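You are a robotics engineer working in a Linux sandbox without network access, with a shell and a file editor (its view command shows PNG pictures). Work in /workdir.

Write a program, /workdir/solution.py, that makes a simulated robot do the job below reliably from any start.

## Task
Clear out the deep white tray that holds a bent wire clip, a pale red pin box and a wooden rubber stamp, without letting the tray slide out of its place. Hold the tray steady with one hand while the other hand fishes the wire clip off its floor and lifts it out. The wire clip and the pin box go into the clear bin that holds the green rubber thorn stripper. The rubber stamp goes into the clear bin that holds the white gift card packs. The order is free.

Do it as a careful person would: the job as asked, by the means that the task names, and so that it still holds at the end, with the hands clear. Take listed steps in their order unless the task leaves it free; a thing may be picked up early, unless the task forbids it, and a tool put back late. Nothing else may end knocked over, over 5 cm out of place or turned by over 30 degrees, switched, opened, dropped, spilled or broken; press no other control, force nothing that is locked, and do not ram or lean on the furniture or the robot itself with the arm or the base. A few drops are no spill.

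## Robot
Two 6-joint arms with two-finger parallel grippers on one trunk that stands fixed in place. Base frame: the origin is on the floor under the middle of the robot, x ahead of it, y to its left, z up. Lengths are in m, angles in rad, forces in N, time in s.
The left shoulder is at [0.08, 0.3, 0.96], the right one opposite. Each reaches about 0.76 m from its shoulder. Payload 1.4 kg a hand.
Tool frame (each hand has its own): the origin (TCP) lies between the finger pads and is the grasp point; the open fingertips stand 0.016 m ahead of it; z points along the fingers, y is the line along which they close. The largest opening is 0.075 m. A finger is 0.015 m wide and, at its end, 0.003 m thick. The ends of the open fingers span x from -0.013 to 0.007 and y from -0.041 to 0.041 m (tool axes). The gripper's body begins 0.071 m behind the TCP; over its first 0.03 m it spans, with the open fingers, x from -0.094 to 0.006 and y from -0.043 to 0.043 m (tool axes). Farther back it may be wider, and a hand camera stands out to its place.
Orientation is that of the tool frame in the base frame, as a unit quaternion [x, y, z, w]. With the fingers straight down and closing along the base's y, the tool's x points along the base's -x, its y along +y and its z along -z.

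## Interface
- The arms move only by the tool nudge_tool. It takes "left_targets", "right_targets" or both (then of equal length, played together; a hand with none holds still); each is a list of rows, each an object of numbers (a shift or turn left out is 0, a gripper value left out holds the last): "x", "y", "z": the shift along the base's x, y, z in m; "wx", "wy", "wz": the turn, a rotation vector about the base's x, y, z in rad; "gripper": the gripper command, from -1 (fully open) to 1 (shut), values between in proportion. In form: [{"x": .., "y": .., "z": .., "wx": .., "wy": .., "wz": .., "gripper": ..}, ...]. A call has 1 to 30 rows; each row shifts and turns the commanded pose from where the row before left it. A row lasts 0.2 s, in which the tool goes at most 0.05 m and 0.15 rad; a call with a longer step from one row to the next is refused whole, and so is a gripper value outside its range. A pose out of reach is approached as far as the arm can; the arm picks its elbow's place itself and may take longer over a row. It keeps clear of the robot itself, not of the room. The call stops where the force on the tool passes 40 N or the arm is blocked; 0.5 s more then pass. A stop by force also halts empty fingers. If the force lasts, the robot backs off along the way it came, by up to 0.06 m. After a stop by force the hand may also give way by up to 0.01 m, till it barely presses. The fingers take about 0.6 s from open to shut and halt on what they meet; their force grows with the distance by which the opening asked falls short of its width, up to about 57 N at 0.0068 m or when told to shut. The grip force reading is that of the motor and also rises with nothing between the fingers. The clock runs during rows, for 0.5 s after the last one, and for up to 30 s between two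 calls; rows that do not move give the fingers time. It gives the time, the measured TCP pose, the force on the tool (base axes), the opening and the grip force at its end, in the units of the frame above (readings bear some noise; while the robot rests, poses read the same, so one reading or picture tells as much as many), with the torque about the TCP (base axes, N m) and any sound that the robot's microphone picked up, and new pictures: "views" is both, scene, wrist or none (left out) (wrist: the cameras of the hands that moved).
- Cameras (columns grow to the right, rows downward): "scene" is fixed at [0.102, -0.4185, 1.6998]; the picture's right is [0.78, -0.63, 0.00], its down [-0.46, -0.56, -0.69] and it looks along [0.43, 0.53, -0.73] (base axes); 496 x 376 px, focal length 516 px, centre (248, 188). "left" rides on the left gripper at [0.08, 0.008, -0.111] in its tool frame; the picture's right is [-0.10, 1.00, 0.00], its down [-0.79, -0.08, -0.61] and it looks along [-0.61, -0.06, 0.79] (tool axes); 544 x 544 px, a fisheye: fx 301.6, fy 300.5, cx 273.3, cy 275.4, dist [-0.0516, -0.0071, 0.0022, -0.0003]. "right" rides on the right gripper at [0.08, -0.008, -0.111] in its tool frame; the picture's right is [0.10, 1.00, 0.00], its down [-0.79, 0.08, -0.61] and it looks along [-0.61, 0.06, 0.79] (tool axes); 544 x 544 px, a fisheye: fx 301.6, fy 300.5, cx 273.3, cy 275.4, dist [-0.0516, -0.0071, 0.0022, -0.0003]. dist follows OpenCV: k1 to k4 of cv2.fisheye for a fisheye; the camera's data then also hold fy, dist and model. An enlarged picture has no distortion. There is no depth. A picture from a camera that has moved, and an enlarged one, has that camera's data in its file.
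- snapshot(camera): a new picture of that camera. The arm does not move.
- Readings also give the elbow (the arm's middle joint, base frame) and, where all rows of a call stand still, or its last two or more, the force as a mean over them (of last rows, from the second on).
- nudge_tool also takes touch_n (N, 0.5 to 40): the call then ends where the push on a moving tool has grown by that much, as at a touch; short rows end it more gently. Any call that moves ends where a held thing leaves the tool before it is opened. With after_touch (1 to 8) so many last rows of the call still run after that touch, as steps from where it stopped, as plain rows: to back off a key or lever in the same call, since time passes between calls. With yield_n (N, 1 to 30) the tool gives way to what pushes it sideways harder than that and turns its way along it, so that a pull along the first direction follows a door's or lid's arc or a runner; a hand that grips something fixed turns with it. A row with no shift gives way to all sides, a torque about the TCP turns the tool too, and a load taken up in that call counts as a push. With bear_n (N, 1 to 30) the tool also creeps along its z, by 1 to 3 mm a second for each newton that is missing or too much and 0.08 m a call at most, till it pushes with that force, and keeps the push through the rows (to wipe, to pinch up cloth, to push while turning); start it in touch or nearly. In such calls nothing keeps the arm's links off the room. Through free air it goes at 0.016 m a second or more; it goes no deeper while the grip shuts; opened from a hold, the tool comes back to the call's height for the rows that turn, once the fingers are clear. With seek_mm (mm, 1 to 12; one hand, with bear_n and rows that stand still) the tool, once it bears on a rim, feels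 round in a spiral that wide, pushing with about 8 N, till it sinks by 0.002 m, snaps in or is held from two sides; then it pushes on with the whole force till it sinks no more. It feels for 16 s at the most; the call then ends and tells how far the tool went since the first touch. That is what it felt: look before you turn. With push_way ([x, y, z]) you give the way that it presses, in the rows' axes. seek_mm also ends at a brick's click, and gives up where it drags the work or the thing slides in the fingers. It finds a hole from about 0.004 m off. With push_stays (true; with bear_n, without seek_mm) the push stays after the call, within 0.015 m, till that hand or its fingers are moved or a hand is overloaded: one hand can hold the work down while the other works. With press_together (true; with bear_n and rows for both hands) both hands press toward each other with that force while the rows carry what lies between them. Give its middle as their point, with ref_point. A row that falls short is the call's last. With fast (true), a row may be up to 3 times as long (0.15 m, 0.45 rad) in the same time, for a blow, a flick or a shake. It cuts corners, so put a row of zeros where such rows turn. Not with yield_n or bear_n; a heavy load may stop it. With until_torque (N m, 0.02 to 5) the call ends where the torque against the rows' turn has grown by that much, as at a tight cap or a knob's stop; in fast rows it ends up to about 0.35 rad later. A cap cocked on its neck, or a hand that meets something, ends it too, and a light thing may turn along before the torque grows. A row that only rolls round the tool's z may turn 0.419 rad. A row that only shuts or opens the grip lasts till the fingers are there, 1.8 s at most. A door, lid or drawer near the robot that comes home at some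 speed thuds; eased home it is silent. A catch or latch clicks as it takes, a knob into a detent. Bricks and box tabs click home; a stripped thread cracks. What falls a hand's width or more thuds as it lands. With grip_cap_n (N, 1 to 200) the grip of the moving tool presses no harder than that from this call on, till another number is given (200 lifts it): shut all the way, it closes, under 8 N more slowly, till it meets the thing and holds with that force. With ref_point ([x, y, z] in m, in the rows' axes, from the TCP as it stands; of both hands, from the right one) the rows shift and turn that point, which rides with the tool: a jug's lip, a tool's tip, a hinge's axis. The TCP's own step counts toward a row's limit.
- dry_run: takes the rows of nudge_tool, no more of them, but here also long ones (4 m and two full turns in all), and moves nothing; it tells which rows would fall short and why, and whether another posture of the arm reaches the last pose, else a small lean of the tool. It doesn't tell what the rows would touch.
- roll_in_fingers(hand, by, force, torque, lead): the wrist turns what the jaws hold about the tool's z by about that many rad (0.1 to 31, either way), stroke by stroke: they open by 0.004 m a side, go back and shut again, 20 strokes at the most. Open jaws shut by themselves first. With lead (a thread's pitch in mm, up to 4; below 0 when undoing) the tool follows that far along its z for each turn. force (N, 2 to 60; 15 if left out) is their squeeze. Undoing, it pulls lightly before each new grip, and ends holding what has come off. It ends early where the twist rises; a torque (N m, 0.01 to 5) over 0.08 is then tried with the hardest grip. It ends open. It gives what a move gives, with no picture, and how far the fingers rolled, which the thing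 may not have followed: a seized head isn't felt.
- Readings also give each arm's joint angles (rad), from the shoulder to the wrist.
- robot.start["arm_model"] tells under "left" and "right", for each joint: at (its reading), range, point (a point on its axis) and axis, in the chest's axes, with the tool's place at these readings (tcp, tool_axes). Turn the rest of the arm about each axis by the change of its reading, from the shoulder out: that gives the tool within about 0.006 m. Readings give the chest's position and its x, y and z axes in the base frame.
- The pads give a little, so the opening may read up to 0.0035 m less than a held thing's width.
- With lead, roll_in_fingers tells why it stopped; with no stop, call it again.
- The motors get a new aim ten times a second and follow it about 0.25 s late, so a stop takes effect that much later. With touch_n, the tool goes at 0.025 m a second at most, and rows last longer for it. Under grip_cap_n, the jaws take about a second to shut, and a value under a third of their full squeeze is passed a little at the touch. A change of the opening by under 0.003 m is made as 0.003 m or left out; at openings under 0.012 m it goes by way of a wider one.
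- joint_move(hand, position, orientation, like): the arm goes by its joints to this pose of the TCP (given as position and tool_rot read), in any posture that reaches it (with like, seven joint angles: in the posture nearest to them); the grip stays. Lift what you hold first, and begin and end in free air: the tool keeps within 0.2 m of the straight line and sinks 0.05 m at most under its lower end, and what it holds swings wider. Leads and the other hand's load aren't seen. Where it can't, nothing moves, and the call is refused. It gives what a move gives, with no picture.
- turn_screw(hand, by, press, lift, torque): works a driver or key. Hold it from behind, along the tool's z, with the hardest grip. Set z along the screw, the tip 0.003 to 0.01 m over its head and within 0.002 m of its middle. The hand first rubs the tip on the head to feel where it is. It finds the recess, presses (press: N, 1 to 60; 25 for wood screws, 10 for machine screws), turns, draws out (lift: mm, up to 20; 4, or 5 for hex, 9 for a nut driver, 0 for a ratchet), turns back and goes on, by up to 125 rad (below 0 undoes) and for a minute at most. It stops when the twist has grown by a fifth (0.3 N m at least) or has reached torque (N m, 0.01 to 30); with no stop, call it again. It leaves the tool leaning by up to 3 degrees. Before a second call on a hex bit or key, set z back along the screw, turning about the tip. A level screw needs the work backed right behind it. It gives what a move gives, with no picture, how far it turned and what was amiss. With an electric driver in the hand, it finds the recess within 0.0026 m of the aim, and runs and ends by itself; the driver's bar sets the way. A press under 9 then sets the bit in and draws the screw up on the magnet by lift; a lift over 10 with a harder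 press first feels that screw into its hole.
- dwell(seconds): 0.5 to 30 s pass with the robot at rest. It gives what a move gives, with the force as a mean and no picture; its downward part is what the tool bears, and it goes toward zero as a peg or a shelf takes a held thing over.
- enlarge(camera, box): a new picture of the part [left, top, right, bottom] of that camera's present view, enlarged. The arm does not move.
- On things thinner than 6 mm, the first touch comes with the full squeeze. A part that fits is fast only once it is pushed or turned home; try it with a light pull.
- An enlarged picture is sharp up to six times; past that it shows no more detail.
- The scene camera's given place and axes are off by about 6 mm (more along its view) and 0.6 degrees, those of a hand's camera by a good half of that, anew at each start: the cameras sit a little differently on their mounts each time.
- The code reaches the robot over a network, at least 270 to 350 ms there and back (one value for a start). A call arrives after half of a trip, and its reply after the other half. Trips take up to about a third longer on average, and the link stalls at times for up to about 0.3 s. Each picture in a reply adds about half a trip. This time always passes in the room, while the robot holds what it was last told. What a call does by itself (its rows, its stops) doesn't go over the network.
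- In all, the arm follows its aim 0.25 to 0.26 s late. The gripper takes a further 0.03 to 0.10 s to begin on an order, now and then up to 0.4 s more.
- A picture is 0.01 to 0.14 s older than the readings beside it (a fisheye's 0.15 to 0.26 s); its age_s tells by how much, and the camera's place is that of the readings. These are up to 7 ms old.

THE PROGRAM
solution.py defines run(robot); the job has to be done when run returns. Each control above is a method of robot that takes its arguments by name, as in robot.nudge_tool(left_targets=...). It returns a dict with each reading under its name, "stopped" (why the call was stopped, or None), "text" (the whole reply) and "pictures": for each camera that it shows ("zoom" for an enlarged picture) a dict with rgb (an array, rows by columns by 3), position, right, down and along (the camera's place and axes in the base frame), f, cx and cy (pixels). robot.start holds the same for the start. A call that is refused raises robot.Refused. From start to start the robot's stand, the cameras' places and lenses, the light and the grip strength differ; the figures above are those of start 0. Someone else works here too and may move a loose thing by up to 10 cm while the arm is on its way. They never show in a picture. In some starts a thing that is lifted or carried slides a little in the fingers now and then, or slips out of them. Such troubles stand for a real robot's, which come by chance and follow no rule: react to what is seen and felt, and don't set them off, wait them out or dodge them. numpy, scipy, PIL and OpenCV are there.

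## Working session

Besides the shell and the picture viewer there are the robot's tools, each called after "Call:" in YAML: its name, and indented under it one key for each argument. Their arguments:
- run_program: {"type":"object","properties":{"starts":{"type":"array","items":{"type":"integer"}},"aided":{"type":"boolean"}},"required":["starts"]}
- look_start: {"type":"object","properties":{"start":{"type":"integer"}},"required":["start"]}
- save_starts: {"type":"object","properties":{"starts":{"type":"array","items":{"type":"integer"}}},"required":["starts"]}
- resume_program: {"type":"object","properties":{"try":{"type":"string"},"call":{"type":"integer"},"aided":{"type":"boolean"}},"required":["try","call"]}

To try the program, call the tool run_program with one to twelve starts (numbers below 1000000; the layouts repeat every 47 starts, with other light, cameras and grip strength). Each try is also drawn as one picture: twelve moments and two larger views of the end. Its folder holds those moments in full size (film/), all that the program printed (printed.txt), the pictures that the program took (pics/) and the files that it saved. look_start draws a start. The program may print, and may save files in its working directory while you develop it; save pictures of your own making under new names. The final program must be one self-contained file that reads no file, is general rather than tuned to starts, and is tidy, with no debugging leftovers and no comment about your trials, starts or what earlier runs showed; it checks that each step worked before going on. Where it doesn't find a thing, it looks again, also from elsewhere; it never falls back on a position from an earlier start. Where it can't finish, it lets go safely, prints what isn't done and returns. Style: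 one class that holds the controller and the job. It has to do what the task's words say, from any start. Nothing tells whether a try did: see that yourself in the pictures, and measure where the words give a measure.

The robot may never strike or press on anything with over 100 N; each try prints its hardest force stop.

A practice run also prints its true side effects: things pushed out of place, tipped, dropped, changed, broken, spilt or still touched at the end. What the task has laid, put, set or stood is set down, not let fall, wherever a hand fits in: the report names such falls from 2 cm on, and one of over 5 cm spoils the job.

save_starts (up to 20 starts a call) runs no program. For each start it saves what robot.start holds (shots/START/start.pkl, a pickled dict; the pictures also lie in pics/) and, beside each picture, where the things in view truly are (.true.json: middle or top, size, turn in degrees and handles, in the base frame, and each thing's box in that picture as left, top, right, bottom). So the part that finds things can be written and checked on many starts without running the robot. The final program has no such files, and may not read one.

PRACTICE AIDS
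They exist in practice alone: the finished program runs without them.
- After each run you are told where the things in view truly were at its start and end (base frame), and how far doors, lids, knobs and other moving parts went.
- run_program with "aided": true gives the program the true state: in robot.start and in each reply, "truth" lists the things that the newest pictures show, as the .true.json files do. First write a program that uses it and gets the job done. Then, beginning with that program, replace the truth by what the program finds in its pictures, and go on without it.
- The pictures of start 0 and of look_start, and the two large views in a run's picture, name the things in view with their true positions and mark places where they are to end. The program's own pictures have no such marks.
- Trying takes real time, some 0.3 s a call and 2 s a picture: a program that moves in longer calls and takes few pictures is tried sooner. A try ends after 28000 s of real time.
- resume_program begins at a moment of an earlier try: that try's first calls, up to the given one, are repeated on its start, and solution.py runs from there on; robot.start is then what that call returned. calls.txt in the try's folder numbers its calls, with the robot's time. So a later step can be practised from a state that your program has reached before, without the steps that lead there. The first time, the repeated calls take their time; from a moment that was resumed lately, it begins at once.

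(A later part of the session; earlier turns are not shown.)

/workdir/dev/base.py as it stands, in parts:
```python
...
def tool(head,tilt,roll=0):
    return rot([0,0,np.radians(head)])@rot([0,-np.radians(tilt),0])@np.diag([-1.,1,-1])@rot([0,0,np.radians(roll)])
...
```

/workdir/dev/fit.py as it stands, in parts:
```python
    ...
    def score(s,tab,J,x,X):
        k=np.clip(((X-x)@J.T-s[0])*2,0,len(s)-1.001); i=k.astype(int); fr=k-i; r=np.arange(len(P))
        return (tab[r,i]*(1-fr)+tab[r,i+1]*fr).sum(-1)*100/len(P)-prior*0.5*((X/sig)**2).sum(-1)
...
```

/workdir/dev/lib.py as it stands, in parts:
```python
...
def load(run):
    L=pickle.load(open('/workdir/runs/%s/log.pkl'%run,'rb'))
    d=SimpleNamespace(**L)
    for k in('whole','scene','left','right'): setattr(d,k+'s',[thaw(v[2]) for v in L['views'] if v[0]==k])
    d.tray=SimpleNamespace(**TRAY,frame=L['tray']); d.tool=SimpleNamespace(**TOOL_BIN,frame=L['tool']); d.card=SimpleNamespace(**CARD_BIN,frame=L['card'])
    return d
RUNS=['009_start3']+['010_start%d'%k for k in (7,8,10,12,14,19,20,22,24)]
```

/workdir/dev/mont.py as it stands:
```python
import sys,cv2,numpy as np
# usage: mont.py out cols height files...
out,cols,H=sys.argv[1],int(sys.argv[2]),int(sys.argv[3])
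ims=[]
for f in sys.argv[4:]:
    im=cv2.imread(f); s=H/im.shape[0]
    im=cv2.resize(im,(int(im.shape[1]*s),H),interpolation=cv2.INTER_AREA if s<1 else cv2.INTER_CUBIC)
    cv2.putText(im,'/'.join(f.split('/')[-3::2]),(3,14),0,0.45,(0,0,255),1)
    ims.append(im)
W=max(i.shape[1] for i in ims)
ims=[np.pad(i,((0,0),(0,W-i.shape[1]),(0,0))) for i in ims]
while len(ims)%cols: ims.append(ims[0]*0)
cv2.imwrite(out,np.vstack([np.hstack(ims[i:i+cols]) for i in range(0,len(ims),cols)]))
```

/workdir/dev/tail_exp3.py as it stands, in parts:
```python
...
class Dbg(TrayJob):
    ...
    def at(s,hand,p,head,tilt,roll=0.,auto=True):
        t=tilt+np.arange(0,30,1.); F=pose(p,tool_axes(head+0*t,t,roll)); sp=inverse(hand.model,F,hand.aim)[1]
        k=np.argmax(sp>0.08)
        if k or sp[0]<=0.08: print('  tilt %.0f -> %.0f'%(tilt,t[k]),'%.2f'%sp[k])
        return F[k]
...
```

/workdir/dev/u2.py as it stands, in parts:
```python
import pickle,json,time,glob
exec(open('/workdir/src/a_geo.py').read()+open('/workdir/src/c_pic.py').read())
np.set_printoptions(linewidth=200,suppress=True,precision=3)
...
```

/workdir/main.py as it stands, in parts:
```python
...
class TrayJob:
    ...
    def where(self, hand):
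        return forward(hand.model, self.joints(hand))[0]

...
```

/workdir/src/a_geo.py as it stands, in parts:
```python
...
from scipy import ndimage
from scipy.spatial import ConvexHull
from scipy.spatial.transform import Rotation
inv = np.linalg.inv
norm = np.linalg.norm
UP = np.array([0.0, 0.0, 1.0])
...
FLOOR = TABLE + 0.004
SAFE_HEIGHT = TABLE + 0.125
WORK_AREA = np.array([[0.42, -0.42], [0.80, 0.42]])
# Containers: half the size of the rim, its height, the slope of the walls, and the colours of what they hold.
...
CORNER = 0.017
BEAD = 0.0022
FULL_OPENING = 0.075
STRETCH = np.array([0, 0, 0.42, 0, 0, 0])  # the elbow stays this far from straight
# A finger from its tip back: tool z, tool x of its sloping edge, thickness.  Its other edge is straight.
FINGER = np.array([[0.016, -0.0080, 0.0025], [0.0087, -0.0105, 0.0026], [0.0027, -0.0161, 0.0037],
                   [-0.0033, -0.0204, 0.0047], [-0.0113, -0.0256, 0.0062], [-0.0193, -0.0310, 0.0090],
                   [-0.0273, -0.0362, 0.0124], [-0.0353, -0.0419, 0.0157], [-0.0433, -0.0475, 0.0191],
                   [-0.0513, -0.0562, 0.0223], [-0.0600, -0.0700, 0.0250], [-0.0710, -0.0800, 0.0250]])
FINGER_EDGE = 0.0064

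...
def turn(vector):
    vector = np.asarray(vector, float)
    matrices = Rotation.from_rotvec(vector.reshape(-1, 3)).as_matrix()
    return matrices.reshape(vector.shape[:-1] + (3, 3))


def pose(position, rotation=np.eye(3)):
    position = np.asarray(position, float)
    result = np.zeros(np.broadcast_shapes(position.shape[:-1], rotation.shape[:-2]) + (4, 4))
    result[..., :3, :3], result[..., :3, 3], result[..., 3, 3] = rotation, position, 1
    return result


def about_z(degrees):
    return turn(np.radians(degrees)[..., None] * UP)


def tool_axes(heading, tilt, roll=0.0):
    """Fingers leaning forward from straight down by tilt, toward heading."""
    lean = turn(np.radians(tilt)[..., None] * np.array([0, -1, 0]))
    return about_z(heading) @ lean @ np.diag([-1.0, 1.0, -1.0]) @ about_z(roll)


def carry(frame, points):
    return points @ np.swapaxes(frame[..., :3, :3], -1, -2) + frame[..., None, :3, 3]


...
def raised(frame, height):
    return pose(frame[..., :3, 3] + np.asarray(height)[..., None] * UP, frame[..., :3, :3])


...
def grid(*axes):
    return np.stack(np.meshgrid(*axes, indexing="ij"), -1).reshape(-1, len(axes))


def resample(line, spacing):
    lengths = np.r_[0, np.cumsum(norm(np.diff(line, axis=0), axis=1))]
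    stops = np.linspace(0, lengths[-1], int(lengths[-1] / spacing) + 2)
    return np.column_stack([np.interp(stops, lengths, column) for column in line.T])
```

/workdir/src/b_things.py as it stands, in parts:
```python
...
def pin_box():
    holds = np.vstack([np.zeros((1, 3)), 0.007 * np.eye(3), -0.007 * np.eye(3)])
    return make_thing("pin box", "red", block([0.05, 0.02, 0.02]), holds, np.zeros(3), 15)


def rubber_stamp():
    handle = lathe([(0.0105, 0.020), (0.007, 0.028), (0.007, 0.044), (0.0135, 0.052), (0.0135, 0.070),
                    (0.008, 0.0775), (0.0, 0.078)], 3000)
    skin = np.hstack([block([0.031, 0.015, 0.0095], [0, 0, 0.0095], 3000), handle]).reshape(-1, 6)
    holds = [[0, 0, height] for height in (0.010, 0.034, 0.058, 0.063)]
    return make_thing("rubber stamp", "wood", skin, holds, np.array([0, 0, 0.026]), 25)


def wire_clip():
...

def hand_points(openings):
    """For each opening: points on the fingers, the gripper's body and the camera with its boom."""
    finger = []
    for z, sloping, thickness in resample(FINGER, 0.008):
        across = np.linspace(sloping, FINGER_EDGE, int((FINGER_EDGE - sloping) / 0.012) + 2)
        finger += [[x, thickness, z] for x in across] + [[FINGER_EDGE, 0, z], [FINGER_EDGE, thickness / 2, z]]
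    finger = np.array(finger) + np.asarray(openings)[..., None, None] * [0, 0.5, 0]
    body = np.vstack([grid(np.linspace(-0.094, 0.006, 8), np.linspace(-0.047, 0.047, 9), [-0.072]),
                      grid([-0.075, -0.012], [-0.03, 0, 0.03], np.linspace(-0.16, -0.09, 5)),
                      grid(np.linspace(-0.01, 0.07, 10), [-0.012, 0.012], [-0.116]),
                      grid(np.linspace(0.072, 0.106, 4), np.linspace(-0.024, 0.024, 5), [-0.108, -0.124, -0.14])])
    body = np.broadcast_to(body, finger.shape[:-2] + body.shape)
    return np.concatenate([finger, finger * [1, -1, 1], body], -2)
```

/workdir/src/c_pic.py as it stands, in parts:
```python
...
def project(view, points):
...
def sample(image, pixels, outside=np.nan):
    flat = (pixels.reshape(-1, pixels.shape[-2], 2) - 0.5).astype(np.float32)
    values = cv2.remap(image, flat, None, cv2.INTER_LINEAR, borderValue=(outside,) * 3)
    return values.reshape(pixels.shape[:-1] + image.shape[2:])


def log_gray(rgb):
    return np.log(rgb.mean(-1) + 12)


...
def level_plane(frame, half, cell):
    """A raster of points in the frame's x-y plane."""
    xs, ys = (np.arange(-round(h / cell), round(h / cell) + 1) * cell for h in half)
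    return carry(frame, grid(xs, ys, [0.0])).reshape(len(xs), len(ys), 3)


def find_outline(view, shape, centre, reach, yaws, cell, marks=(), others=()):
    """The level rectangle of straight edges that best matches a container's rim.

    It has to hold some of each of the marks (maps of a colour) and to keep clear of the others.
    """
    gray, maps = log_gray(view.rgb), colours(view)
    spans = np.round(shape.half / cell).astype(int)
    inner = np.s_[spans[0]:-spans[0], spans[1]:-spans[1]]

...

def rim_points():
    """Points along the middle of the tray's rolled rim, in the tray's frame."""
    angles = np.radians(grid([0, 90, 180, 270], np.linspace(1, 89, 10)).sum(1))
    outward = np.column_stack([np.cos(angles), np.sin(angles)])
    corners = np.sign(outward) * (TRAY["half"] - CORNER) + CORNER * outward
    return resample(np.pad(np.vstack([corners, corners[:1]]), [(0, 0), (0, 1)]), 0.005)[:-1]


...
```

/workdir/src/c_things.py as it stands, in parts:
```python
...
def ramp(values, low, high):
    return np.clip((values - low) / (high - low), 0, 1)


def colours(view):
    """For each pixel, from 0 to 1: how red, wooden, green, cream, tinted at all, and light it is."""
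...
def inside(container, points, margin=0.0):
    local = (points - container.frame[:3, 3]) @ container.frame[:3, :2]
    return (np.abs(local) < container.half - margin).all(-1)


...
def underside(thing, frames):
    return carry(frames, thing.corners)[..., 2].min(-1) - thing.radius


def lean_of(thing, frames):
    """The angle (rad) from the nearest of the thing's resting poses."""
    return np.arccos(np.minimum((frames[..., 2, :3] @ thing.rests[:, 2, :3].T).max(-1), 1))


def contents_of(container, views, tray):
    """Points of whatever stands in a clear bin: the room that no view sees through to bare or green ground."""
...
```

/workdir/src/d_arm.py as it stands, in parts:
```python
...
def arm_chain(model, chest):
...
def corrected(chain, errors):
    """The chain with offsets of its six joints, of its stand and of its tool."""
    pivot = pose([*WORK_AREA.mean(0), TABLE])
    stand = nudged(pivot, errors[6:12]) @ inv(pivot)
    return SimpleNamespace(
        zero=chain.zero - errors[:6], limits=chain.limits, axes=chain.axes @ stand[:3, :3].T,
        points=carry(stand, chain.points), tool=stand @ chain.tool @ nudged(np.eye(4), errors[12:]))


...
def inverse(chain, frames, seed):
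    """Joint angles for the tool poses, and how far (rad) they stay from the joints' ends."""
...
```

```bash
cd /workdir; python3 - <<'E'
s=open('/workdir/src/c_pic.py').read()
a=s.index('def find_outline');b=s.index('def rim_points')
s=s[:a]+'''def straight_edges(flat, axis, cell, length):
    """How much of this length (in cells) shows a line that runs across the axis."""
    ridge = ndimage.gaussian_filter1d(flat, max(0.0012 / cell, 0.8), axis, order=2)
    ridge = np.nan_to_num(ridge / (np.abs(ridge) + 0.015))
    ridge = np.abs(ndimage.uniform_filter1d(ridge, round(0.03 / cell), 1 - axis))
    ridge = ndimage.uniform_filter1d(ridge, round(length), 1 - axis)
    return ndimage.gaussian_filter1d(ridge, 0.0015 / cell, axis) + 0.001


def find_outline(views, shape, centre, reach, yaws, cell, marks=(), others=()):
    """The level rectangle of straight edges that best matches a container's rim.

    It has to hold some of each of the marks (colours) and to keep clear of the others.
    """
    grays = [log_gray(view.rgb) for view in views]
    maps = [colours(view) for view in views] if marks else []
    spans = np.round(shape.half / cell).astype(int)
    inner = np.s_[spans[0]:-spans[0], spans[1]:-spans[1]]

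    def covered(values):
        return ndimage.uniform_filter(values, 2 * spans)[inner] * 4 * shape.half.prod()

    best = SimpleNamespace(score=-np.inf)
    for yaw in yaws:
        axes = about_z(yaw)
        plane = level_plane(pose([*centre, shape.rim], axes), shape.half + np.abs(axes[:2, :2]) @ reach, cell)
        flats = [sample(gray, project(view, plane)) for view, gray in zip(views, grays)]
        centres = plane[inner]
        scores = 1.0 * (np.abs(centres[..., :2] - centre) <= reach).all(-1)
        for axis in (0, 1):
            edges = np.mean([straight_edges(flat, axis, cell, 1.6 * spans[1 - axis]) for flat in flats], 0)
            scores *= (np.roll(edges, spans[axis], axis) * np.roll(edges, -spans[axis], axis))[inner] ** 0.25
        for mark in marks:
            shown = [sample(colour[mark], project(view, plane - 0.025 * UP), 0) for view, colour in zip(views, maps)]
            scores *= ramp(covered(np.mean(shown, 0)), 0, 0.0005)
        for other in others:
            scores *= covered(1.0 * inside(other, plane)) < 0.0004
        peak = np.unravel_index(scores.argmax(), scores.shape)
        if scores[peak] > best.score:
            best = SimpleNamespace(score=scores[peak], frame=pose(centres[peak], axes))
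    return best


'''+s[b:]
open('/workdir/src/c_pic.py','w').write(s)
s=open('/workdir/src/a_geo.py').read()
s=s.replace("WORK_AREA = np.array([[0.42, -0.42], [0.80, 0.42]])","WORK_MIDDLE, WORK_REACH = np.array([0.6, 0.0]), np.array([0.13, 0.38])")
s=s.replace("STRETCH = np.array([0, 0, 0.42, 0, 0, 0])  # the elbow stays this far from straight","STRETCH = np.array([0, 0, 0.42, 0, 0, 0])  # the elbow stays this far from straight\nSPARE = 0.12  # and every joint, if it can, this far from its end")
open('/workdir/src/a_geo.py','w').write(s)
s=open('/workdir/src/d_arm.py').read()
s=s.replace("WORK_AREA.mean(0)","WORK_MIDDLE")
open('/workdir/src/d_arm.py','w').write(s)
s=open('/workdir/src/b_things.py').read()
a=s.index('def hand_points')
s=s[:a]+'''def finger_points(openings):
    finger = []
    for z, sloping, thickness in resample(FINGER, 0.006):
        across = np.linspace(sloping, FINGER_EDGE, int((FINGER_EDGE - sloping) / 0.014) + 2)
        finger += [[x, thickness, z] for x in across] + [[FINGER_EDGE, 0, z]]
    finger = np.array(finger) + np.asarray(openings)[..., None, None] * [0, 0.5, 0]
    finger[..., 2] = np.minimum(finger[..., 2], FINGER_TIP - 0.23 * (finger[..., 0] - FINGER[0, 1]))
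    return np.concatenate([finger, finger * [1, -1, 1]], -2)


def hand_points(openings):
    """For each opening: points on the fingers, the gripper's body and the camera with its boom."""
    fingers = finger_points(openings)
    body = np.vstack([grid(np.linspace(-0.094, 0.006, 7), np.linspace(-0.047, 0.047, 7), [-0.072]),
                      grid([-0.075, -0.012], [-0.03, 0, 0.03], np.linspace(-0.16, -0.09, 5)),
                      grid(np.linspace(-0.01, 0.07, 10), [-0.012, 0.012], [-0.116]),
                      grid(np.linspace(0.072, 0.106, 4), np.linspace(-0.024, 0.024, 5), [-0.108, -0.124, -0.14])])
    return np.concatenate([fingers, np.broadcast_to(body, fingers.shape[:-2] + body.shape)], -2)


'''
open('/workdir/src/b_things.py','w').write(s)
s=open('/workdir/src/a_geo.py').read()
s=s.replace("FINGER_EDGE = 0.0064","FINGER_EDGE, FINGER_TIP = 0.0064, 0.016")
open('/workdir/src/a_geo.py','w').write(s)
E
cat > src/e_plan.py <<'E'
# ---------------------------------------------------------------- choosing grips and places

CELL = 0.0015
MARGINS = CELL * np.array([0, 1, 2, 3, 4, 6, 8, 11])
GROUND = level_plane(pose([0.55, 0, 0]), (0.3, 0.6), CELL)


def cells_of(points):
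    cells = np.clip(np.round((points[..., :2] - GROUND[0, 0, :2]) / CELL), 0, np.array(GROUND.shape[:2]) - 1)
    return tuple(np.moveaxis(cells.astype(int), -1, 0))


def cloud_of(thing):
    points = carry(thing.frame, thing.points)
    return (points[:, None] + np.unique(thing.radius * grid([-1, 0, 1], [-1, 0, 1], [1]), axis=0)).reshape(-1, 3)


def ground_of(containers, clouds):
    """For each cell and margin: the top of the walls and clouds within that margin.  Floors are left out."""
    heights = np.zeros(GROUND.shape[:2], np.float32)
    for container in containers:
        local = np.abs((GROUND - container.frame[:3, 3]) @ container.frame[:3, :2]) - container.half + CORNER
        outward = norm(np.maximum(local, 0), axis=-1) + np.minimum(local.max(-1), 0) - CORNER
        wall = container.rim + BEAD + np.minimum(outward + BEAD, 0) / container.lean
        np.maximum(heights, wall, out=heights, where=(outward < BEAD) & (wall > FLOOR), casting="unsafe")
    for cloud in clouds:
        np.maximum.at(heights, cells_of(cloud), cloud[:, 2])
    discs = (cv2.getStructuringElement(cv2.MORPH_ELLIPSE, (2 * round(margin / CELL) + 1,) * 2) for margin in MARGINS)
    return np.dstack([cv2.dilate(heights, disc) for disc in discs])


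def clearance(ground, points):
    """The least distance of each set of points from the ground; below 0 where they are in it."""
    gaps = points[..., 2:].astype(np.float32) - ground[cells_of(points)]
    margins = MARGINS.astype(np.float32)
    return np.where(gaps > 0, np.hypot(gaps, margins), margins + 0.1 * gaps).min((-1, -2))


def room_score(gaps, enough):
    return np.minimum(gaps, enough) + 2 * np.minimum(gaps - 0.004, 0)


def reach_score(hand, tools):
    return -0.02 * ramp(inverse(hand.model, tools, hand.home)[1], SPARE, 0) ** 2 * 2


def improve(rate, samples, spread, groups, rng):
    """The best sample of each group, bettered by random steps, and its score."""
    scores = rate(samples)
    leaders = [np.flatnonzero(groups == group) for group in np.unique(groups)]
    samples = np.array([samples[members[np.argsort(-scores[members])[np.arange(3) % len(members)]]]
                        for members in leaders])
    for shrink in np.geomspace(1, 0.25, 6):
        steps = rng.normal(size=(len(samples), 48, len(spread))) * spread * shrink
        steps[:, :3] = 0
        trials = np.tile(samples, (1, 16, 1)) + steps
        scores = rate(trials.reshape(-1, len(spread))).reshape(len(samples), -1)
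        samples = np.take_along_axis(trials, np.argsort(-scores)[:, :3, None], 1)
    return samples[:, 0], scores.max(1)


def pinch(thing, tools, openings):
    """The tool poses centred on what lies between the fingers, its width, and how sure a hold it gives."""
    local = carry(inv(tools) @ thing.frame, thing.points[:700])
    x, y, z = np.moveaxis(local, -1, 0)
    sloping = np.interp(-z, -FINGER[:, 0], FINGER[:, 1])
    depth = np.minimum(np.minimum(FINGER_EDGE - x, 0.8 * (x - sloping)), FINGER_TIP - 0.002 - z)
    between = (depth > -0.004) & (np.abs(y) < openings[:, None] / 2)
    reaches, worths, contacts = [], [], []
    for sign in (-1, 1):
        reach = np.where(between, sign * y, -0.01).max(-1, keepdims=True)
        worth = np.where(between, np.minimum(depth, 0.008) - 1.2 * (reach - sign * y), -0.03)
        weights = np.exp(worth / 0.0015)
        reaches.append(reach[:, 0])
        worths.append(worth.max(-1))
        contacts.append((weights[..., None] * local).sum(1) / weights.sum(1, keepdims=True))
    askew = norm((contacts[0] - contacts[1])[:, ::2], axis=1)
    lever = norm(carry(tools, np.mean(contacts, 0)[:, None])[:, 0, :2] - thing.frame[:2, 3], axis=1)
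    centred = tools @ pose(np.outer(reaches[1] - reaches[0], [0, 0.5, 0]))
    return centred, sum(reaches) + 2 * thing.radius, np.minimum(*worths) - 0.3 * askew - 0.05 * lever


def plan_grips(hand, thing, floor, ground, ground_without, rng):
    """A good grip from each side that the arm can come from, the best first."""
    def grips(samples):
        openings = np.clip(samples[:, 5], 0.016, FULL_OPENING)
        tools, widths, hold = pinch(thing, pose(samples[:, :3], tool_axes(samples[:, 3], samples[:, 4])), openings)
        return tools, openings, widths, hold

    def rate(samples):
        tools, openings, widths, hold = grips(samples)
        scores = hold + room_score((openings - widths) / 2, 0.012) * 0.3 - 0.02 * openings - 1
        fair = np.argsort(-scores)[:700]
        tools, openings, widths = tools[fair], openings[fair], widths[fair]
        points = carry(tools, hand_points(openings))
        closing = clearance(ground_without, carry(tools, finger_points((openings + widths) / 2)))
        scores[fair] += 1 + room_score(np.minimum(clearance(ground, points), closing), 0.011)
        scores[fair] += 2 * np.minimum(points[..., 2].min(-1) - floor - 0.004, 0) + reach_score(hand, tools)
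        return scores

    count = 4000
    holds = carry(thing.frame, rng.choice(thing.holds, count)) + rng.normal(0, 0.003, (count, 3))
    holds[:, 2] = np.maximum(holds[:, 2], floor + 0.018)
    headings = hand.facing(thing.frame) + rng.uniform(-70, 70, count)
    samples = np.column_stack([holds, headings, rng.uniform(18, 48, count), rng.uniform(0.02, FULL_OPENING, count)])
    samples, scores = improve(rate, samples, [0.003, 0.003, 0.003, 5, 3, 0.005], (headings - headings.min()) // 24, rng)
    tools, openings, widths, _ = grips(samples)
    return [SimpleNamespace(tool=tools[k], opening=openings[k], width=widths[k], score=scores[k])
            for k in np.argsort(-scores)]


def plan_place(hand, thing, held, opening, container, ground, rng):
    """The pose of the tool that sets the thing, held so, low and level in the container."""
    def places(samples):
        frames = pose(np.pad(samples[:, :2], [(0, 0), (0, 1)]), tool_axes(samples[:, 2], samples[:, 3]) @ held[:3, :3])
        frames = raised(frames, FLOOR - underside(thing, frames))
        points = carry(frames, np.vstack([thing.corners, thing.points[:150]]))
        perch = np.maximum((ground[..., 0][cells_of(points)] - points[..., 2]).max(-1), 0)
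        return raised(frames, perch), points + perch[:, None, None] * UP, perch

    def rate(samples):
        frames, points, perch = places(samples)
        scores = np.minimum(clearance(ground, points) - thing.radius, 0.012) - 0.5 * perch - 1
        scores -= 0.04 * np.maximum(lean_of(thing, frames) - 0.03, 0) + ~inside(container, frames[:, :3, 3])
        fair = np.argsort(-scores)[:500]
        tools = frames[fair] @ inv(held)
        points = carry(tools, hand_points(opening))
        scores[fair] += 1 + room_score(clearance(ground, points), 0.012) + reach_score(hand, tools)
        scores[fair] += 2 * np.minimum(points[..., 2].min(-1) - FLOOR - 0.002, 0)
        return scores

    count = 3000
    spots = carry(container.frame, np.pad(rng.uniform(-1, 1, (count, 2)) * (container.half - 0.025), [(0, 0), (0, 1)]))
    headings = hand.facing(container.frame) + rng.uniform(-65, 65, count)
    tilts = np.arange(15.0, 56)
    leans = lean_of(thing, pose(np.zeros(3), tool_axes(0.0, tilts) @ held[:3, :3]))
    tilts = np.clip(tilts[leans.argmin()] + rng.normal(0, 5, count), 15, 60)
    samples, scores = improve(rate, np.column_stack([spots[:, :2], headings, tilts]), [0.005, 0.005, 6, 2],
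                              (headings - headings.min()) // 44, rng)
    frames, _, perch = places(samples)
    best = scores.argmax()
    return SimpleNamespace(tool=frames[best] @ inv(held), perch=perch[best], score=scores[best])


def plan_wall_grip(hand, tray, opening, ground, avoid):
    """The pose of the tool that takes the tray's wall between the fingers, far from the points to avoid."""
    points = rim_points()
    straight = (np.abs(points[:, :2]) < tray.half - 0.03).any(1)
    along = (np.roll(points, -1, 0) - points)[straight][::2] @ tray.frame[:3, :3].T
    along /= norm(along, axis=1, keepdims=True)
    points = carry(tray.frame, points[straight][::2]) - 0.006 * UP
    headings = np.degrees(np.arctan2(along[:, 1], along[:, 0]))[:, None, None] + np.array([[0], [180]])
    axes = turn(tray.lean * along)[:, None, None] @ tool_axes(headings, np.arange(20.0, 50, 3))
    tools = pose(points[:, None, None], axes).reshape(-1, 4, 4)
    points = carry(tools, hand_points(opening))
    apart = cKDTree(avoid).query(points[:, ::3])[0].min(1)
    scores = room_score(clearance(ground, points), 0.008) + reach_score(hand, tools)
    scores += 0.02 * apart + np.minimum(apart - 0.04, 0)
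    return SimpleNamespace(tool=tools[scores.argmax()], score=scores.max())


E
sed -i 's/from scipy.spatial import ConvexHull/from scipy.spatial import ConvexHull, cKDTree/' src/a_geo.py
cat > dev/p1.py <<'E'
exec(open('/workdir/dev/lib.py').read())
rng=np.random.default_rng(int(sys.argv[2]) if len(sys.argv)>2 else 0)
st=pickle.load(open('shots/0/start.pkl','rb'))
def mk(side,sign):
    ch=arm_chain(st['arm_model'][side],pose(st['chest position'],np.transpose(st['chest axes'])))
    h=SimpleNamespace(model=ch,home=np.array([0,.8,1.2,.5,1.57,0]),facing=lambda f:np.degrees(np.arctan2(f[1,3]-.3*sign,f[0,3]-.08)))
    return h
L,R=mk('left',1),mk('right',-1)
def ht(T): 
    z=T[:3,2]; return 'h%.0f t%.0f'%(np.degrees(np.arctan2(z[1],z[0])),np.degrees(np.arccos(-z[2])))
d=load(RUNS[int(sys.argv[1])]); c=d.tray.frame[:3,3]*[1,1,0]
box,stamp,clip=pin_box(),rubber_stamp(),wire_clip()
box.frame=pose(c+[0,-.015,.924]);stamp.frame=pose(c+[0,-.075,.93]);clip.frame=pose(c+[0,.0625,.911])
cont=[contents_of(d.card,[d.scenes[2]]+d.rights[:4],d.tray),contents_of(d.tool,[d.scenes[1]]+d.lefts[:4],d.tray)]
C=[d.tray,d.card,d.tool];things=[stamp,box,clip]
for t,h,b in((stamp,R,d.card),(box,L,d.tool),(clip,L,d.tool)):
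    t0=time.time();g0=ground_of(C,cont+[cloud_of(o) for o in things if o is not t]);g=ground_of(C,cont+[cloud_of(o) for o in things]);t1=time.time()
    G=plan_grips(h,t,FLOOR,g,g0,rng);print(t.name,'ground %.1f grips %.1f'%(t1-t0,time.time()-t1));best=None
    for p in G[:5]:
        held=inv(p.tool)@t.frame;t0=time.time();op=p.width+.014
        q=plan_place(h,t,held,op,b,g0,rng);F=q.tool@held
        print('  %.1f'%(p.score*1e3),(p.tool[:3,3]-c)*1e3,ht(p.tool),'op %.0f w %.0f'%(p.opening*1e3,p.width*1e3),'cl %.1f'%(1e3*clearance(g,carry(p.tool,hand_points(p.opening)))),'hold %.1f'%(1e3*pinch(t,p.tool[None],np.array([p.opening]))[2][0]),
         '| %.1f'%(q.score*1e3),(F[:3,3]-b.frame[:3,3]*[1,1,0])*1e3,ht(q.tool),'perch %.0f lean %.0f cl %.1f %.1f'%(q.perch*1e3,np.degrees(lean_of(t,F)),1e3*clearance(g0,carry(F,t.points)),1e3*clearance(g0,carry(q.tool,hand_points(op)))),'%.1fs'%(time.time()-t0))
        if best is None or p.score+q.score>best[0]: best=(p.score+q.score,F,p)
    if t is clip:
        w=plan_wall_grip(R,d.tray,.03,g,carry(raised(best[2].tool,np.array([0,.05,.1])),hand_points(.03)).reshape(-1,3));print('wall %.1f'%(w.score*1e3),(w.tool[:3,3]-c)*1e3,ht(w.tool),w.tool[:3,1]*100)
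    t.frame=best[1]
E
python3 dev/p1.py 0 > /tmp/a.txt 2>&1 & python3 dev/p1.py 1 > /tmp/b.txt 2>&1; wait; cat /tmp/a.txt /tmp/b.txt
```

```text
rubber stamp ground 0.2 grips 0.9
  21.4 [ -3.9 -75.2 972.7] h3 t42 op 54 w 27 cl 11.9 hold 7.8 | 20.5 [ 47.8 -16.7 931.6] h60 t45 perch 0 lean 3 cl 9.5 11.9 0.3s
  21.3 [ -1.3 -77.7 964.9] h64 t37 op 54 w 27 cl 11.2 hold 7.8 | 24.0 [ 52.4 -12.4 930.6] h-14 t38 perch 0 lean 1 cl 13.2 14.7 0.3s
  21.3 [ -1.4 -77.8 966.5] h63 t39 op 54 w 27 cl 11.9 hold 7.8 | 24.0 [ 49.5  -8.8 930.7] h-18 t40 perch 0 lean 1 cl 12.6 12.2 0.3s
  21.3 [ -3.2 -73.9 968.9] h-18 t51 op 54 w 27 cl 11.3 hold 7.8 | 24.0 [ 51.5 -13.7 930.6] h68 t52 perch 0 lean 1 cl 14.0 12.2 0.3s
  21.2 [ -1.8 -76.  974.8] h29 t39 op 54 w 27 cl 12.1 hold 7.7 | 17.2 [ 50.2 -28.5 930.7] h29 t37 perch 0 lean 2 cl 5.2 12.1 0.3s
pin box ground 0.2 grips 0.9
  21.1 [ -1.7 -15.  935.4] h-0 t47 op 68 w 40 cl 14.3 hold 7.8 | 20.7 [-21.5 -21.3 925.3] h-16 t46 perch 0 lean 2 cl 8.7 12.0 0.3s
  21.0 [ -2.2 -15.  934.4] h0 t40 op 70 w 40 cl 12.7 hold 7.8 | 20.7 [-20.5 -19.7 925.5] h-14 t38 perch 0 lean 2 cl 7.8 12.0 0.3s
  -5.6 [  3.5 -16.1 945.6] h-54 t39 op 42 w 35 cl -1.1 hold 2.8 | 24.0 [-23.  -27.  924.8] h-60 t40 perch 0 lean 1 cl 13.1 12.0 0.3s
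  -5.6 [ -2.7 -14.6 943.5] h22 t40 op 24 w 19 cl -1.4 hold 7.3 | 21.9 [-25.  -19.8 925.9] h15 t37 perch 0 lean 3 cl 10.6 12.1 0.3s
  -6.6 [ -6.4 -11.4 940.6] h-34 t36 op 21 w 17 cl -1.7 hold 7.8 | 24.0 [-25.1 -26.4 924.8] h-40 t37 perch 0 lean 1 cl 13.1 17.4 0.3s
wire clip ground 0.2 grips 0.5
  13.4 [ 14.6  79.  924.1] h24 t37 op 30 w 5 cl 9.9 hold 0.5 | -4.0 [ 46.9 -26.2 937.6] h2 t37 perch 26 lean 2 cl 0.0 10.3 0.3s
  11.1 [ -3.4  47.5 922.3] h-78 t27 op 44 w 18 cl 11.8 hold -4.1 | -6.4 [-27.1  30.  945.8] h24 t29 perch 34 lean 2 cl 0.0 12.3 0.3s
  10.1 [ -1.8  41.6 922.6] h-56 t21 op 50 w 21 cl 11.9 hold -5.1 | -7.4 [-32.1  31.9 946.7] h29 t23 perch 35 lean 2 cl 0.0 11.6 0.3s
  9.7 [ -3.   39.9 922.2] h-67 t22 op 51 w 22 cl 13.2 hold -3.9 | -6.6 [-28.5  27.9 945.9] h31 t23 perch 34 lean 1 cl 0.0 12.1 0.3s
  9.2 [-15.9  81.4 926.5] h-17 t15 op 20 w 6 cl 4.4 hold 3.1 | -5.1 [ 10.1  24.2 942.3] h7 t17 perch 31 lean 2 cl -0.6 11.9 0.3s
wall 8.9 [-74.4 -82.4 964. ] h79 t39 [-98.9   0.2 -14.9]
rubber stamp ground 0.2 grips 0.9
  21.5 [ -3.8 -74.5 965.3] h-8 t30 op 55 w 27 cl 11.0 hold 8.0 | 15.2 [ 49.5 -23.7 931.7] h-7 t33 perch 0 lean 3 cl 2.9 15.3 0.4s
  21.5 [ -3.3 -74.6 964.9] h-7 t33 op 54 w 27 cl 11.8 hold 7.9 | 16.5 [ 47.8  26.  930.2] h10 t34 perch 0 lean 0 cl 3.1 12.7 0.3s
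  21.5 [ -1.6 -78.6 962.7] h67 t32 op 54 w 27 cl 13.4 hold 7.9 | 24.0 [ 46.9 -11.2 930.6] h-15 t33 perch 0 lean 1 cl 12.0 17.3 0.3s
  21.4 [ -1.1 -77.5 960.3] h66 t33 op 55 w 27 cl 11.6 hold 7.9 | 24.0 [ 49.5  11.6 930.2] h-8 t33 perch 0 lean 0 cl 15.1 12.7 0.3s
  21.4 [ -3.8 -72.5 964.4] h-34 t42 op 53 w 27 cl 11.3 hold 7.9 | 22.4 [ 52.5  14.4 932. ] h40 t39 perch 0 lean 3 cl 10.7 12.2 0.3s
pin box ground 0.2 grips 0.9
  21.1 [ -1.8 -15.  934.2] h-0 t43 op 65 w 40 cl 13.2 hold 7.8 | 18.8 [-18.2 -11.2 926.1] h-4 t41 perch 0 lean 2 cl 5.2 12.0 0.3s
  21.1 [ -2.6 -15.  934.6] h-0 t42 op 65 w 40 cl 13.3 hold 7.8 | 19.9 [-21.4 -16.8 925.5] h-11 t43 perch 0 lean 2 cl 7.8 11.8 0.3s
  -7.6 [  9.5 -10.9 935.2] h-45 t42 op 24 w 19 cl -1.9 hold 6.8 | 22.8 [-23.8  -9.3 925.4] h-15 t43 perch 0 lean 2 cl 10.7 18.3 0.3s
  -8.3 [ -6.2 -20.5 936.3] h-50 t43 op 26 w 22 cl -2.1 hold 5.1 | 22.6 [-25.7  -5.7 925.4] h-13 t41 perch 0 lean 2 cl 10.6 16.7 0.3s
  -19.0 [ -1.8 -15.  933.2] h0 t30 op 66 w 40 cl 11.3 hold 7.7 | 20.4 [-22.6  -4.9 927.7] h34 t25 perch 0 lean 4 cl 9.2 12.2 0.2s
wire clip ground 0.2 grips 0.4
  13.5 [ 13.6  78.5 925.4] h24 t40 op 30 w 5 cl 10.8 hold -0.2 | -5.2 [-25.8  33.5 940.9] h-38 t39 perch 28 lean 2 cl 0.0 11.0 0.2s
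  13.1 [ 13.2  78.7 922.1] h19 t39 op 30 w 7 cl 9.5 hold 0.7 | -8.2 [-39.5  31.  949.2] h-28 t39 perch 37 lean 2 cl 0.0 12.0 0.3s
  9.1 [  0.1  31.6 923.4] h-38 t31 op 51 w 22 cl 11.1 hold -5.7 | -2.8 [-33.8  30.8 937.5] h51 t32 perch 26 lean 1 cl 0.0 11.8 0.2s
  8.0 [  2.6  28.3 923.8] h-34 t33 op 51 w 14 cl 11.8 hold -5.6 | -3.9 [-34.1  29.2 940.2] h49 t33 perch 29 lean 1 cl 0.0 12.7 0.2s
  6.9 [ -9.2  48.7 929.8] h-78 t36 op 45 w 3 cl 9.0 hold -4.8 | 4.5 [-17.7  35.8 912.2] h22 t34 perch 0 lean 3 cl 2.7 4.0 0.2s
wall 9.2 [-74.6 -82.2 964. ] h79 t39 [-98.9   0.4 -14.9]
```

```bash
cd /workdir; python3 - <<'E'
s=open('/workdir/src/e_plan.py').read()
s=s.replace("        worths.append(worth.max(-1))\n","        worths.append(0.0015 * np.log(weights.sum(-1)))\n")
s=s.replace('''def plan_place(hand, thing, held, opening, container, ground, rng):
    """The pose of the tool that sets the thing, held so, low and level in the container."""
''','''def plan_place(hand, thing, held, opening, container, ground, leave, rng):
    """The pose of the tool that sets the thing, held so, low and level in the container.

    It tries to leave a patch of floor free whose radius is leave.
    """
    patches = level_plane(container.frame, container.half - 0.03, 0.008).reshape(-1, 3)
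    radii = CELL * ndimage.distance_transform_edt(ground[..., 0] < FLOOR + 0.012)[cells_of(patches)]
    patches, radii = patches[radii >= min(0.025, radii.max()), :2], radii[radii >= min(0.025, radii.max())]

''')
s=s.replace('''        scores -= 0.04 * np''','''        if leave:
            apart = norm(points[:, :50, None, :2] - patches, axis=-1).min(1)
            scores += 1.5 * np.minimum(np.minimum(apart, radii).max(-1) - leave, 0)
        scores -= 0.04 * np''')
s=s.replace("scores = np.minimum(clearance(ground, points) - thing.radius, 0.012) - 0.5 * perch - 1","gaps = clearance(ground, points) - thing.radius\n        scores = 0.012 * np.tanh(gaps / 0.007) - 0.5 * perch - 1")
s=s.replace("room_score(clearance(ground, points), 0.012) + reach_score","room_score(clearance(ground, points), 0.009) + reach_score")
s=s.replace("rng.uniform(-65, 65, count)","rng.uniform(-87, 87, count)")
s=s.replace("return -0.02 * ramp(inverse(hand.model, tools, hand.home)[1], SPARE, 0) ** 2 * 2","return -0.04 * ramp(inverse(hand.model, tools, hand.home)[1], SPARE, 0) ** 2")
open('/workdir/src/e_plan.py','w').write(s)
s=open('/workdir/dev/p1.py').read()
s=s.replace("op,b,g0,rng)","op,b,g0,.042 if t is box else 0,rng)").replace("G[:5]","G[:3]")
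s+='''
g=ground_of(C,cont+[cloud_of(o) for o in things])[...,0]
i,j=cells_of(c)
cv2.imwrite('/tmp/g%s.png'%sys.argv[1],cv2.applyColorMap((np.clip(g[i-70:i+90,j-200:j+210]-FLOOR,0,.095)/.095*255).astype(np.uint8),cv2.COLORMAP_JET)[::-1,::-1])
'''
open('/workdir/dev/p1.py','w').write(s)
E
(for k in 0 2 4; do python3 dev/p1.py $k; done) > /tmp/a.txt 2>&1 & (for k in 1 3 5; do python3 dev/p1.py $k; done) > /tmp/b.txt 2>&1; wait; head -26 /tmp/a.txt; python3 dev/mont.py view/m.png 2 300 /tmp/g[0-5].png
```

```text
rubber stamp ground 0.2 grips 0.9
  24.2 [ -3.4 -74.5 962.6] h-8 t42 op 55 w 27 cl 11.0 hold 10.8 | 18.9 [ 49.6 -15.4 931.5] h61 t44 perch 0 lean 3 cl 10.0 8.9 0.4s
  24.0 [  0.2 -75.  965. ] h-15 t52 op 54 w 27 cl 10.9 hold 10.6 | 21.0 [ 51.8 -10.8 930.3] h65 t51 perch 0 lean 1 cl 904.0 9.1 0.3s
  23.9 [ -1.2 -77.2 965.2] h62 t38 op 56 w 27 cl 11.2 hold 10.4 | 20.6 [ 52.5 -10.9 930.8] h-17 t40 perch 0 lean 2 cl 14.0 11.7 0.3s
pin box ground 0.2 grips 0.9
  24.3 [ 10.8 -15.  925.3] h0 t51 op 68 w 40 cl 11.1 hold 11.1 | -5.0 [ 21.3 -10.4 947.4] h-66 t49 perch 22 lean 2 cl -2.7 6.2 1.0s
  23.9 [ -1.2 -15.  932.1] h-0 t50 op 68 w 40 cl 11.8 hold 10.6 | -4.8 [ 30.9   1.5 952.6] h-65 t49 perch 27 lean 2 cl -2.2 8.8 0.7s
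  -5.6 [ -2.6 -10.  943.6] h-51 t42 op 16 w 12 cl -1.2 hold 5.0 | -1.4 [ 13.1 -11.2 943.4] h61 t41 perch 18 lean 2 cl -0.6 9.7 0.7s
wire clip ground 0.2 grips 0.4
  16.3 [ 14.8  79.2 922.1] h24 t37 op 28 w 6 cl 9.3 hold 4.1 | 17.4 [-45.3 -26.9 911.4] h-39 t40 perch 0 lean 2 cl 10.2 7.3 0.3s
  16.3 [ 14.9  79.1 923.2] h24 t37 op 29 w 5 cl 9.7 hold 3.6 | 18.8 [-56.5 -20.3 912.4] h-9 t36 perch 0 lean 2 cl 10.3 9.2 0.3s
  15.9 [  7.2  76.  931. ] h15 t36 op 35 w 5 cl 10.9 hold 2.1 | 19.3 [-43.2 -29.2 911.2] h-49 t39 perch 0 lean 2 cl 10.5 9.1 0.3s
wall 9.4 [-74.4 -82.4 964. ] h79 t39 [-98.9   0.2 -14.9]
rubber stamp ground 0.2 grips 0.9
  24.6 [ -4.4 -74.3 959.6] h-9 t32 op 54 w 27 cl 11.0 hold 11.0 | 16.8 [ 50.5 -28.  930.1] h-10 t31 perch 0 lean 0 cl 5.4 10.1 0.3s
  24.5 [ -0.9 -77.4 959.3] h69 t33 op 60 w 27 cl 11.0 hold 11.1 | 21.0 [ 52.5 -11.5 930.7] h-15 t34 perch 0 lean 2 cl 904.0 20.0 0.3s
  24.1 [ -0.8 -76.8 962.8] h65 t38 op 56 w 27 cl 11.2 hold 10.7 | 21.0 [ 48.5  -1.9 930.3] h-28 t38 perch 0 lean 1 cl 904.0 10.4 0.3s
pin box ground 0.2 grips 0.8
  24.5 [ 11.6 -15.  923.8] h0 t50 op 67 w 40 cl 11.7 hold 11.2 | -4.8 [ 35.2   6.  952.4] h-53 t51 perch 28 lean 1 cl -2.3 9.0 0.9s
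  23.8 [ -3.2 -15.  932.5] h0 t47 op 69 w 40 cl 11.3 hold 10.6 | -2.4 [ 29.8 -13.2 947.7] h-69 t44 perch 22 lean 3 cl -2.6 9.5 0.8s
  23.7 [  8.8 -15.  929.3] h0 t41 op 71 w 40 cl 11.4 hold 10.5 | -1.0 [ 10.6  -5.7 940.7] h-75 t39 perch 15 lean 1 cl -0.3 6.9 0.8s
wire clip ground 0.2 grips 0.4
  15.9 [ 10.3  77.  928.5] h19 t38 op 34 w 5 cl 11.0 hold 2.0 | 15.3 [-44.8 -15.4 914.5] h51 t34 perch 0 lean 5 cl 10.9 7.4 0.3s
  15.5 [ 13.9  78.6 924.4] h25 t31 op 30 w 5 cl 8.5 hold 3.9 | 15.8 [-49.  -16.  911.9] h51 t31 perch 0 lean 2 cl 10.9 5.4 0.3s
  14.6 [  7.9  75.9 934.8] h11 t27 op 34 w 5 cl 11.5 hold 0.7 | 20.4 [-44.6 -17.  911.4] h50 t28 perch 0 lean 1 cl 14.7 9.9 0.3s
wall 9.6 [-74.2 -82.5 964. ] h79 t39 [-98.9  -0.  -14.9]
```

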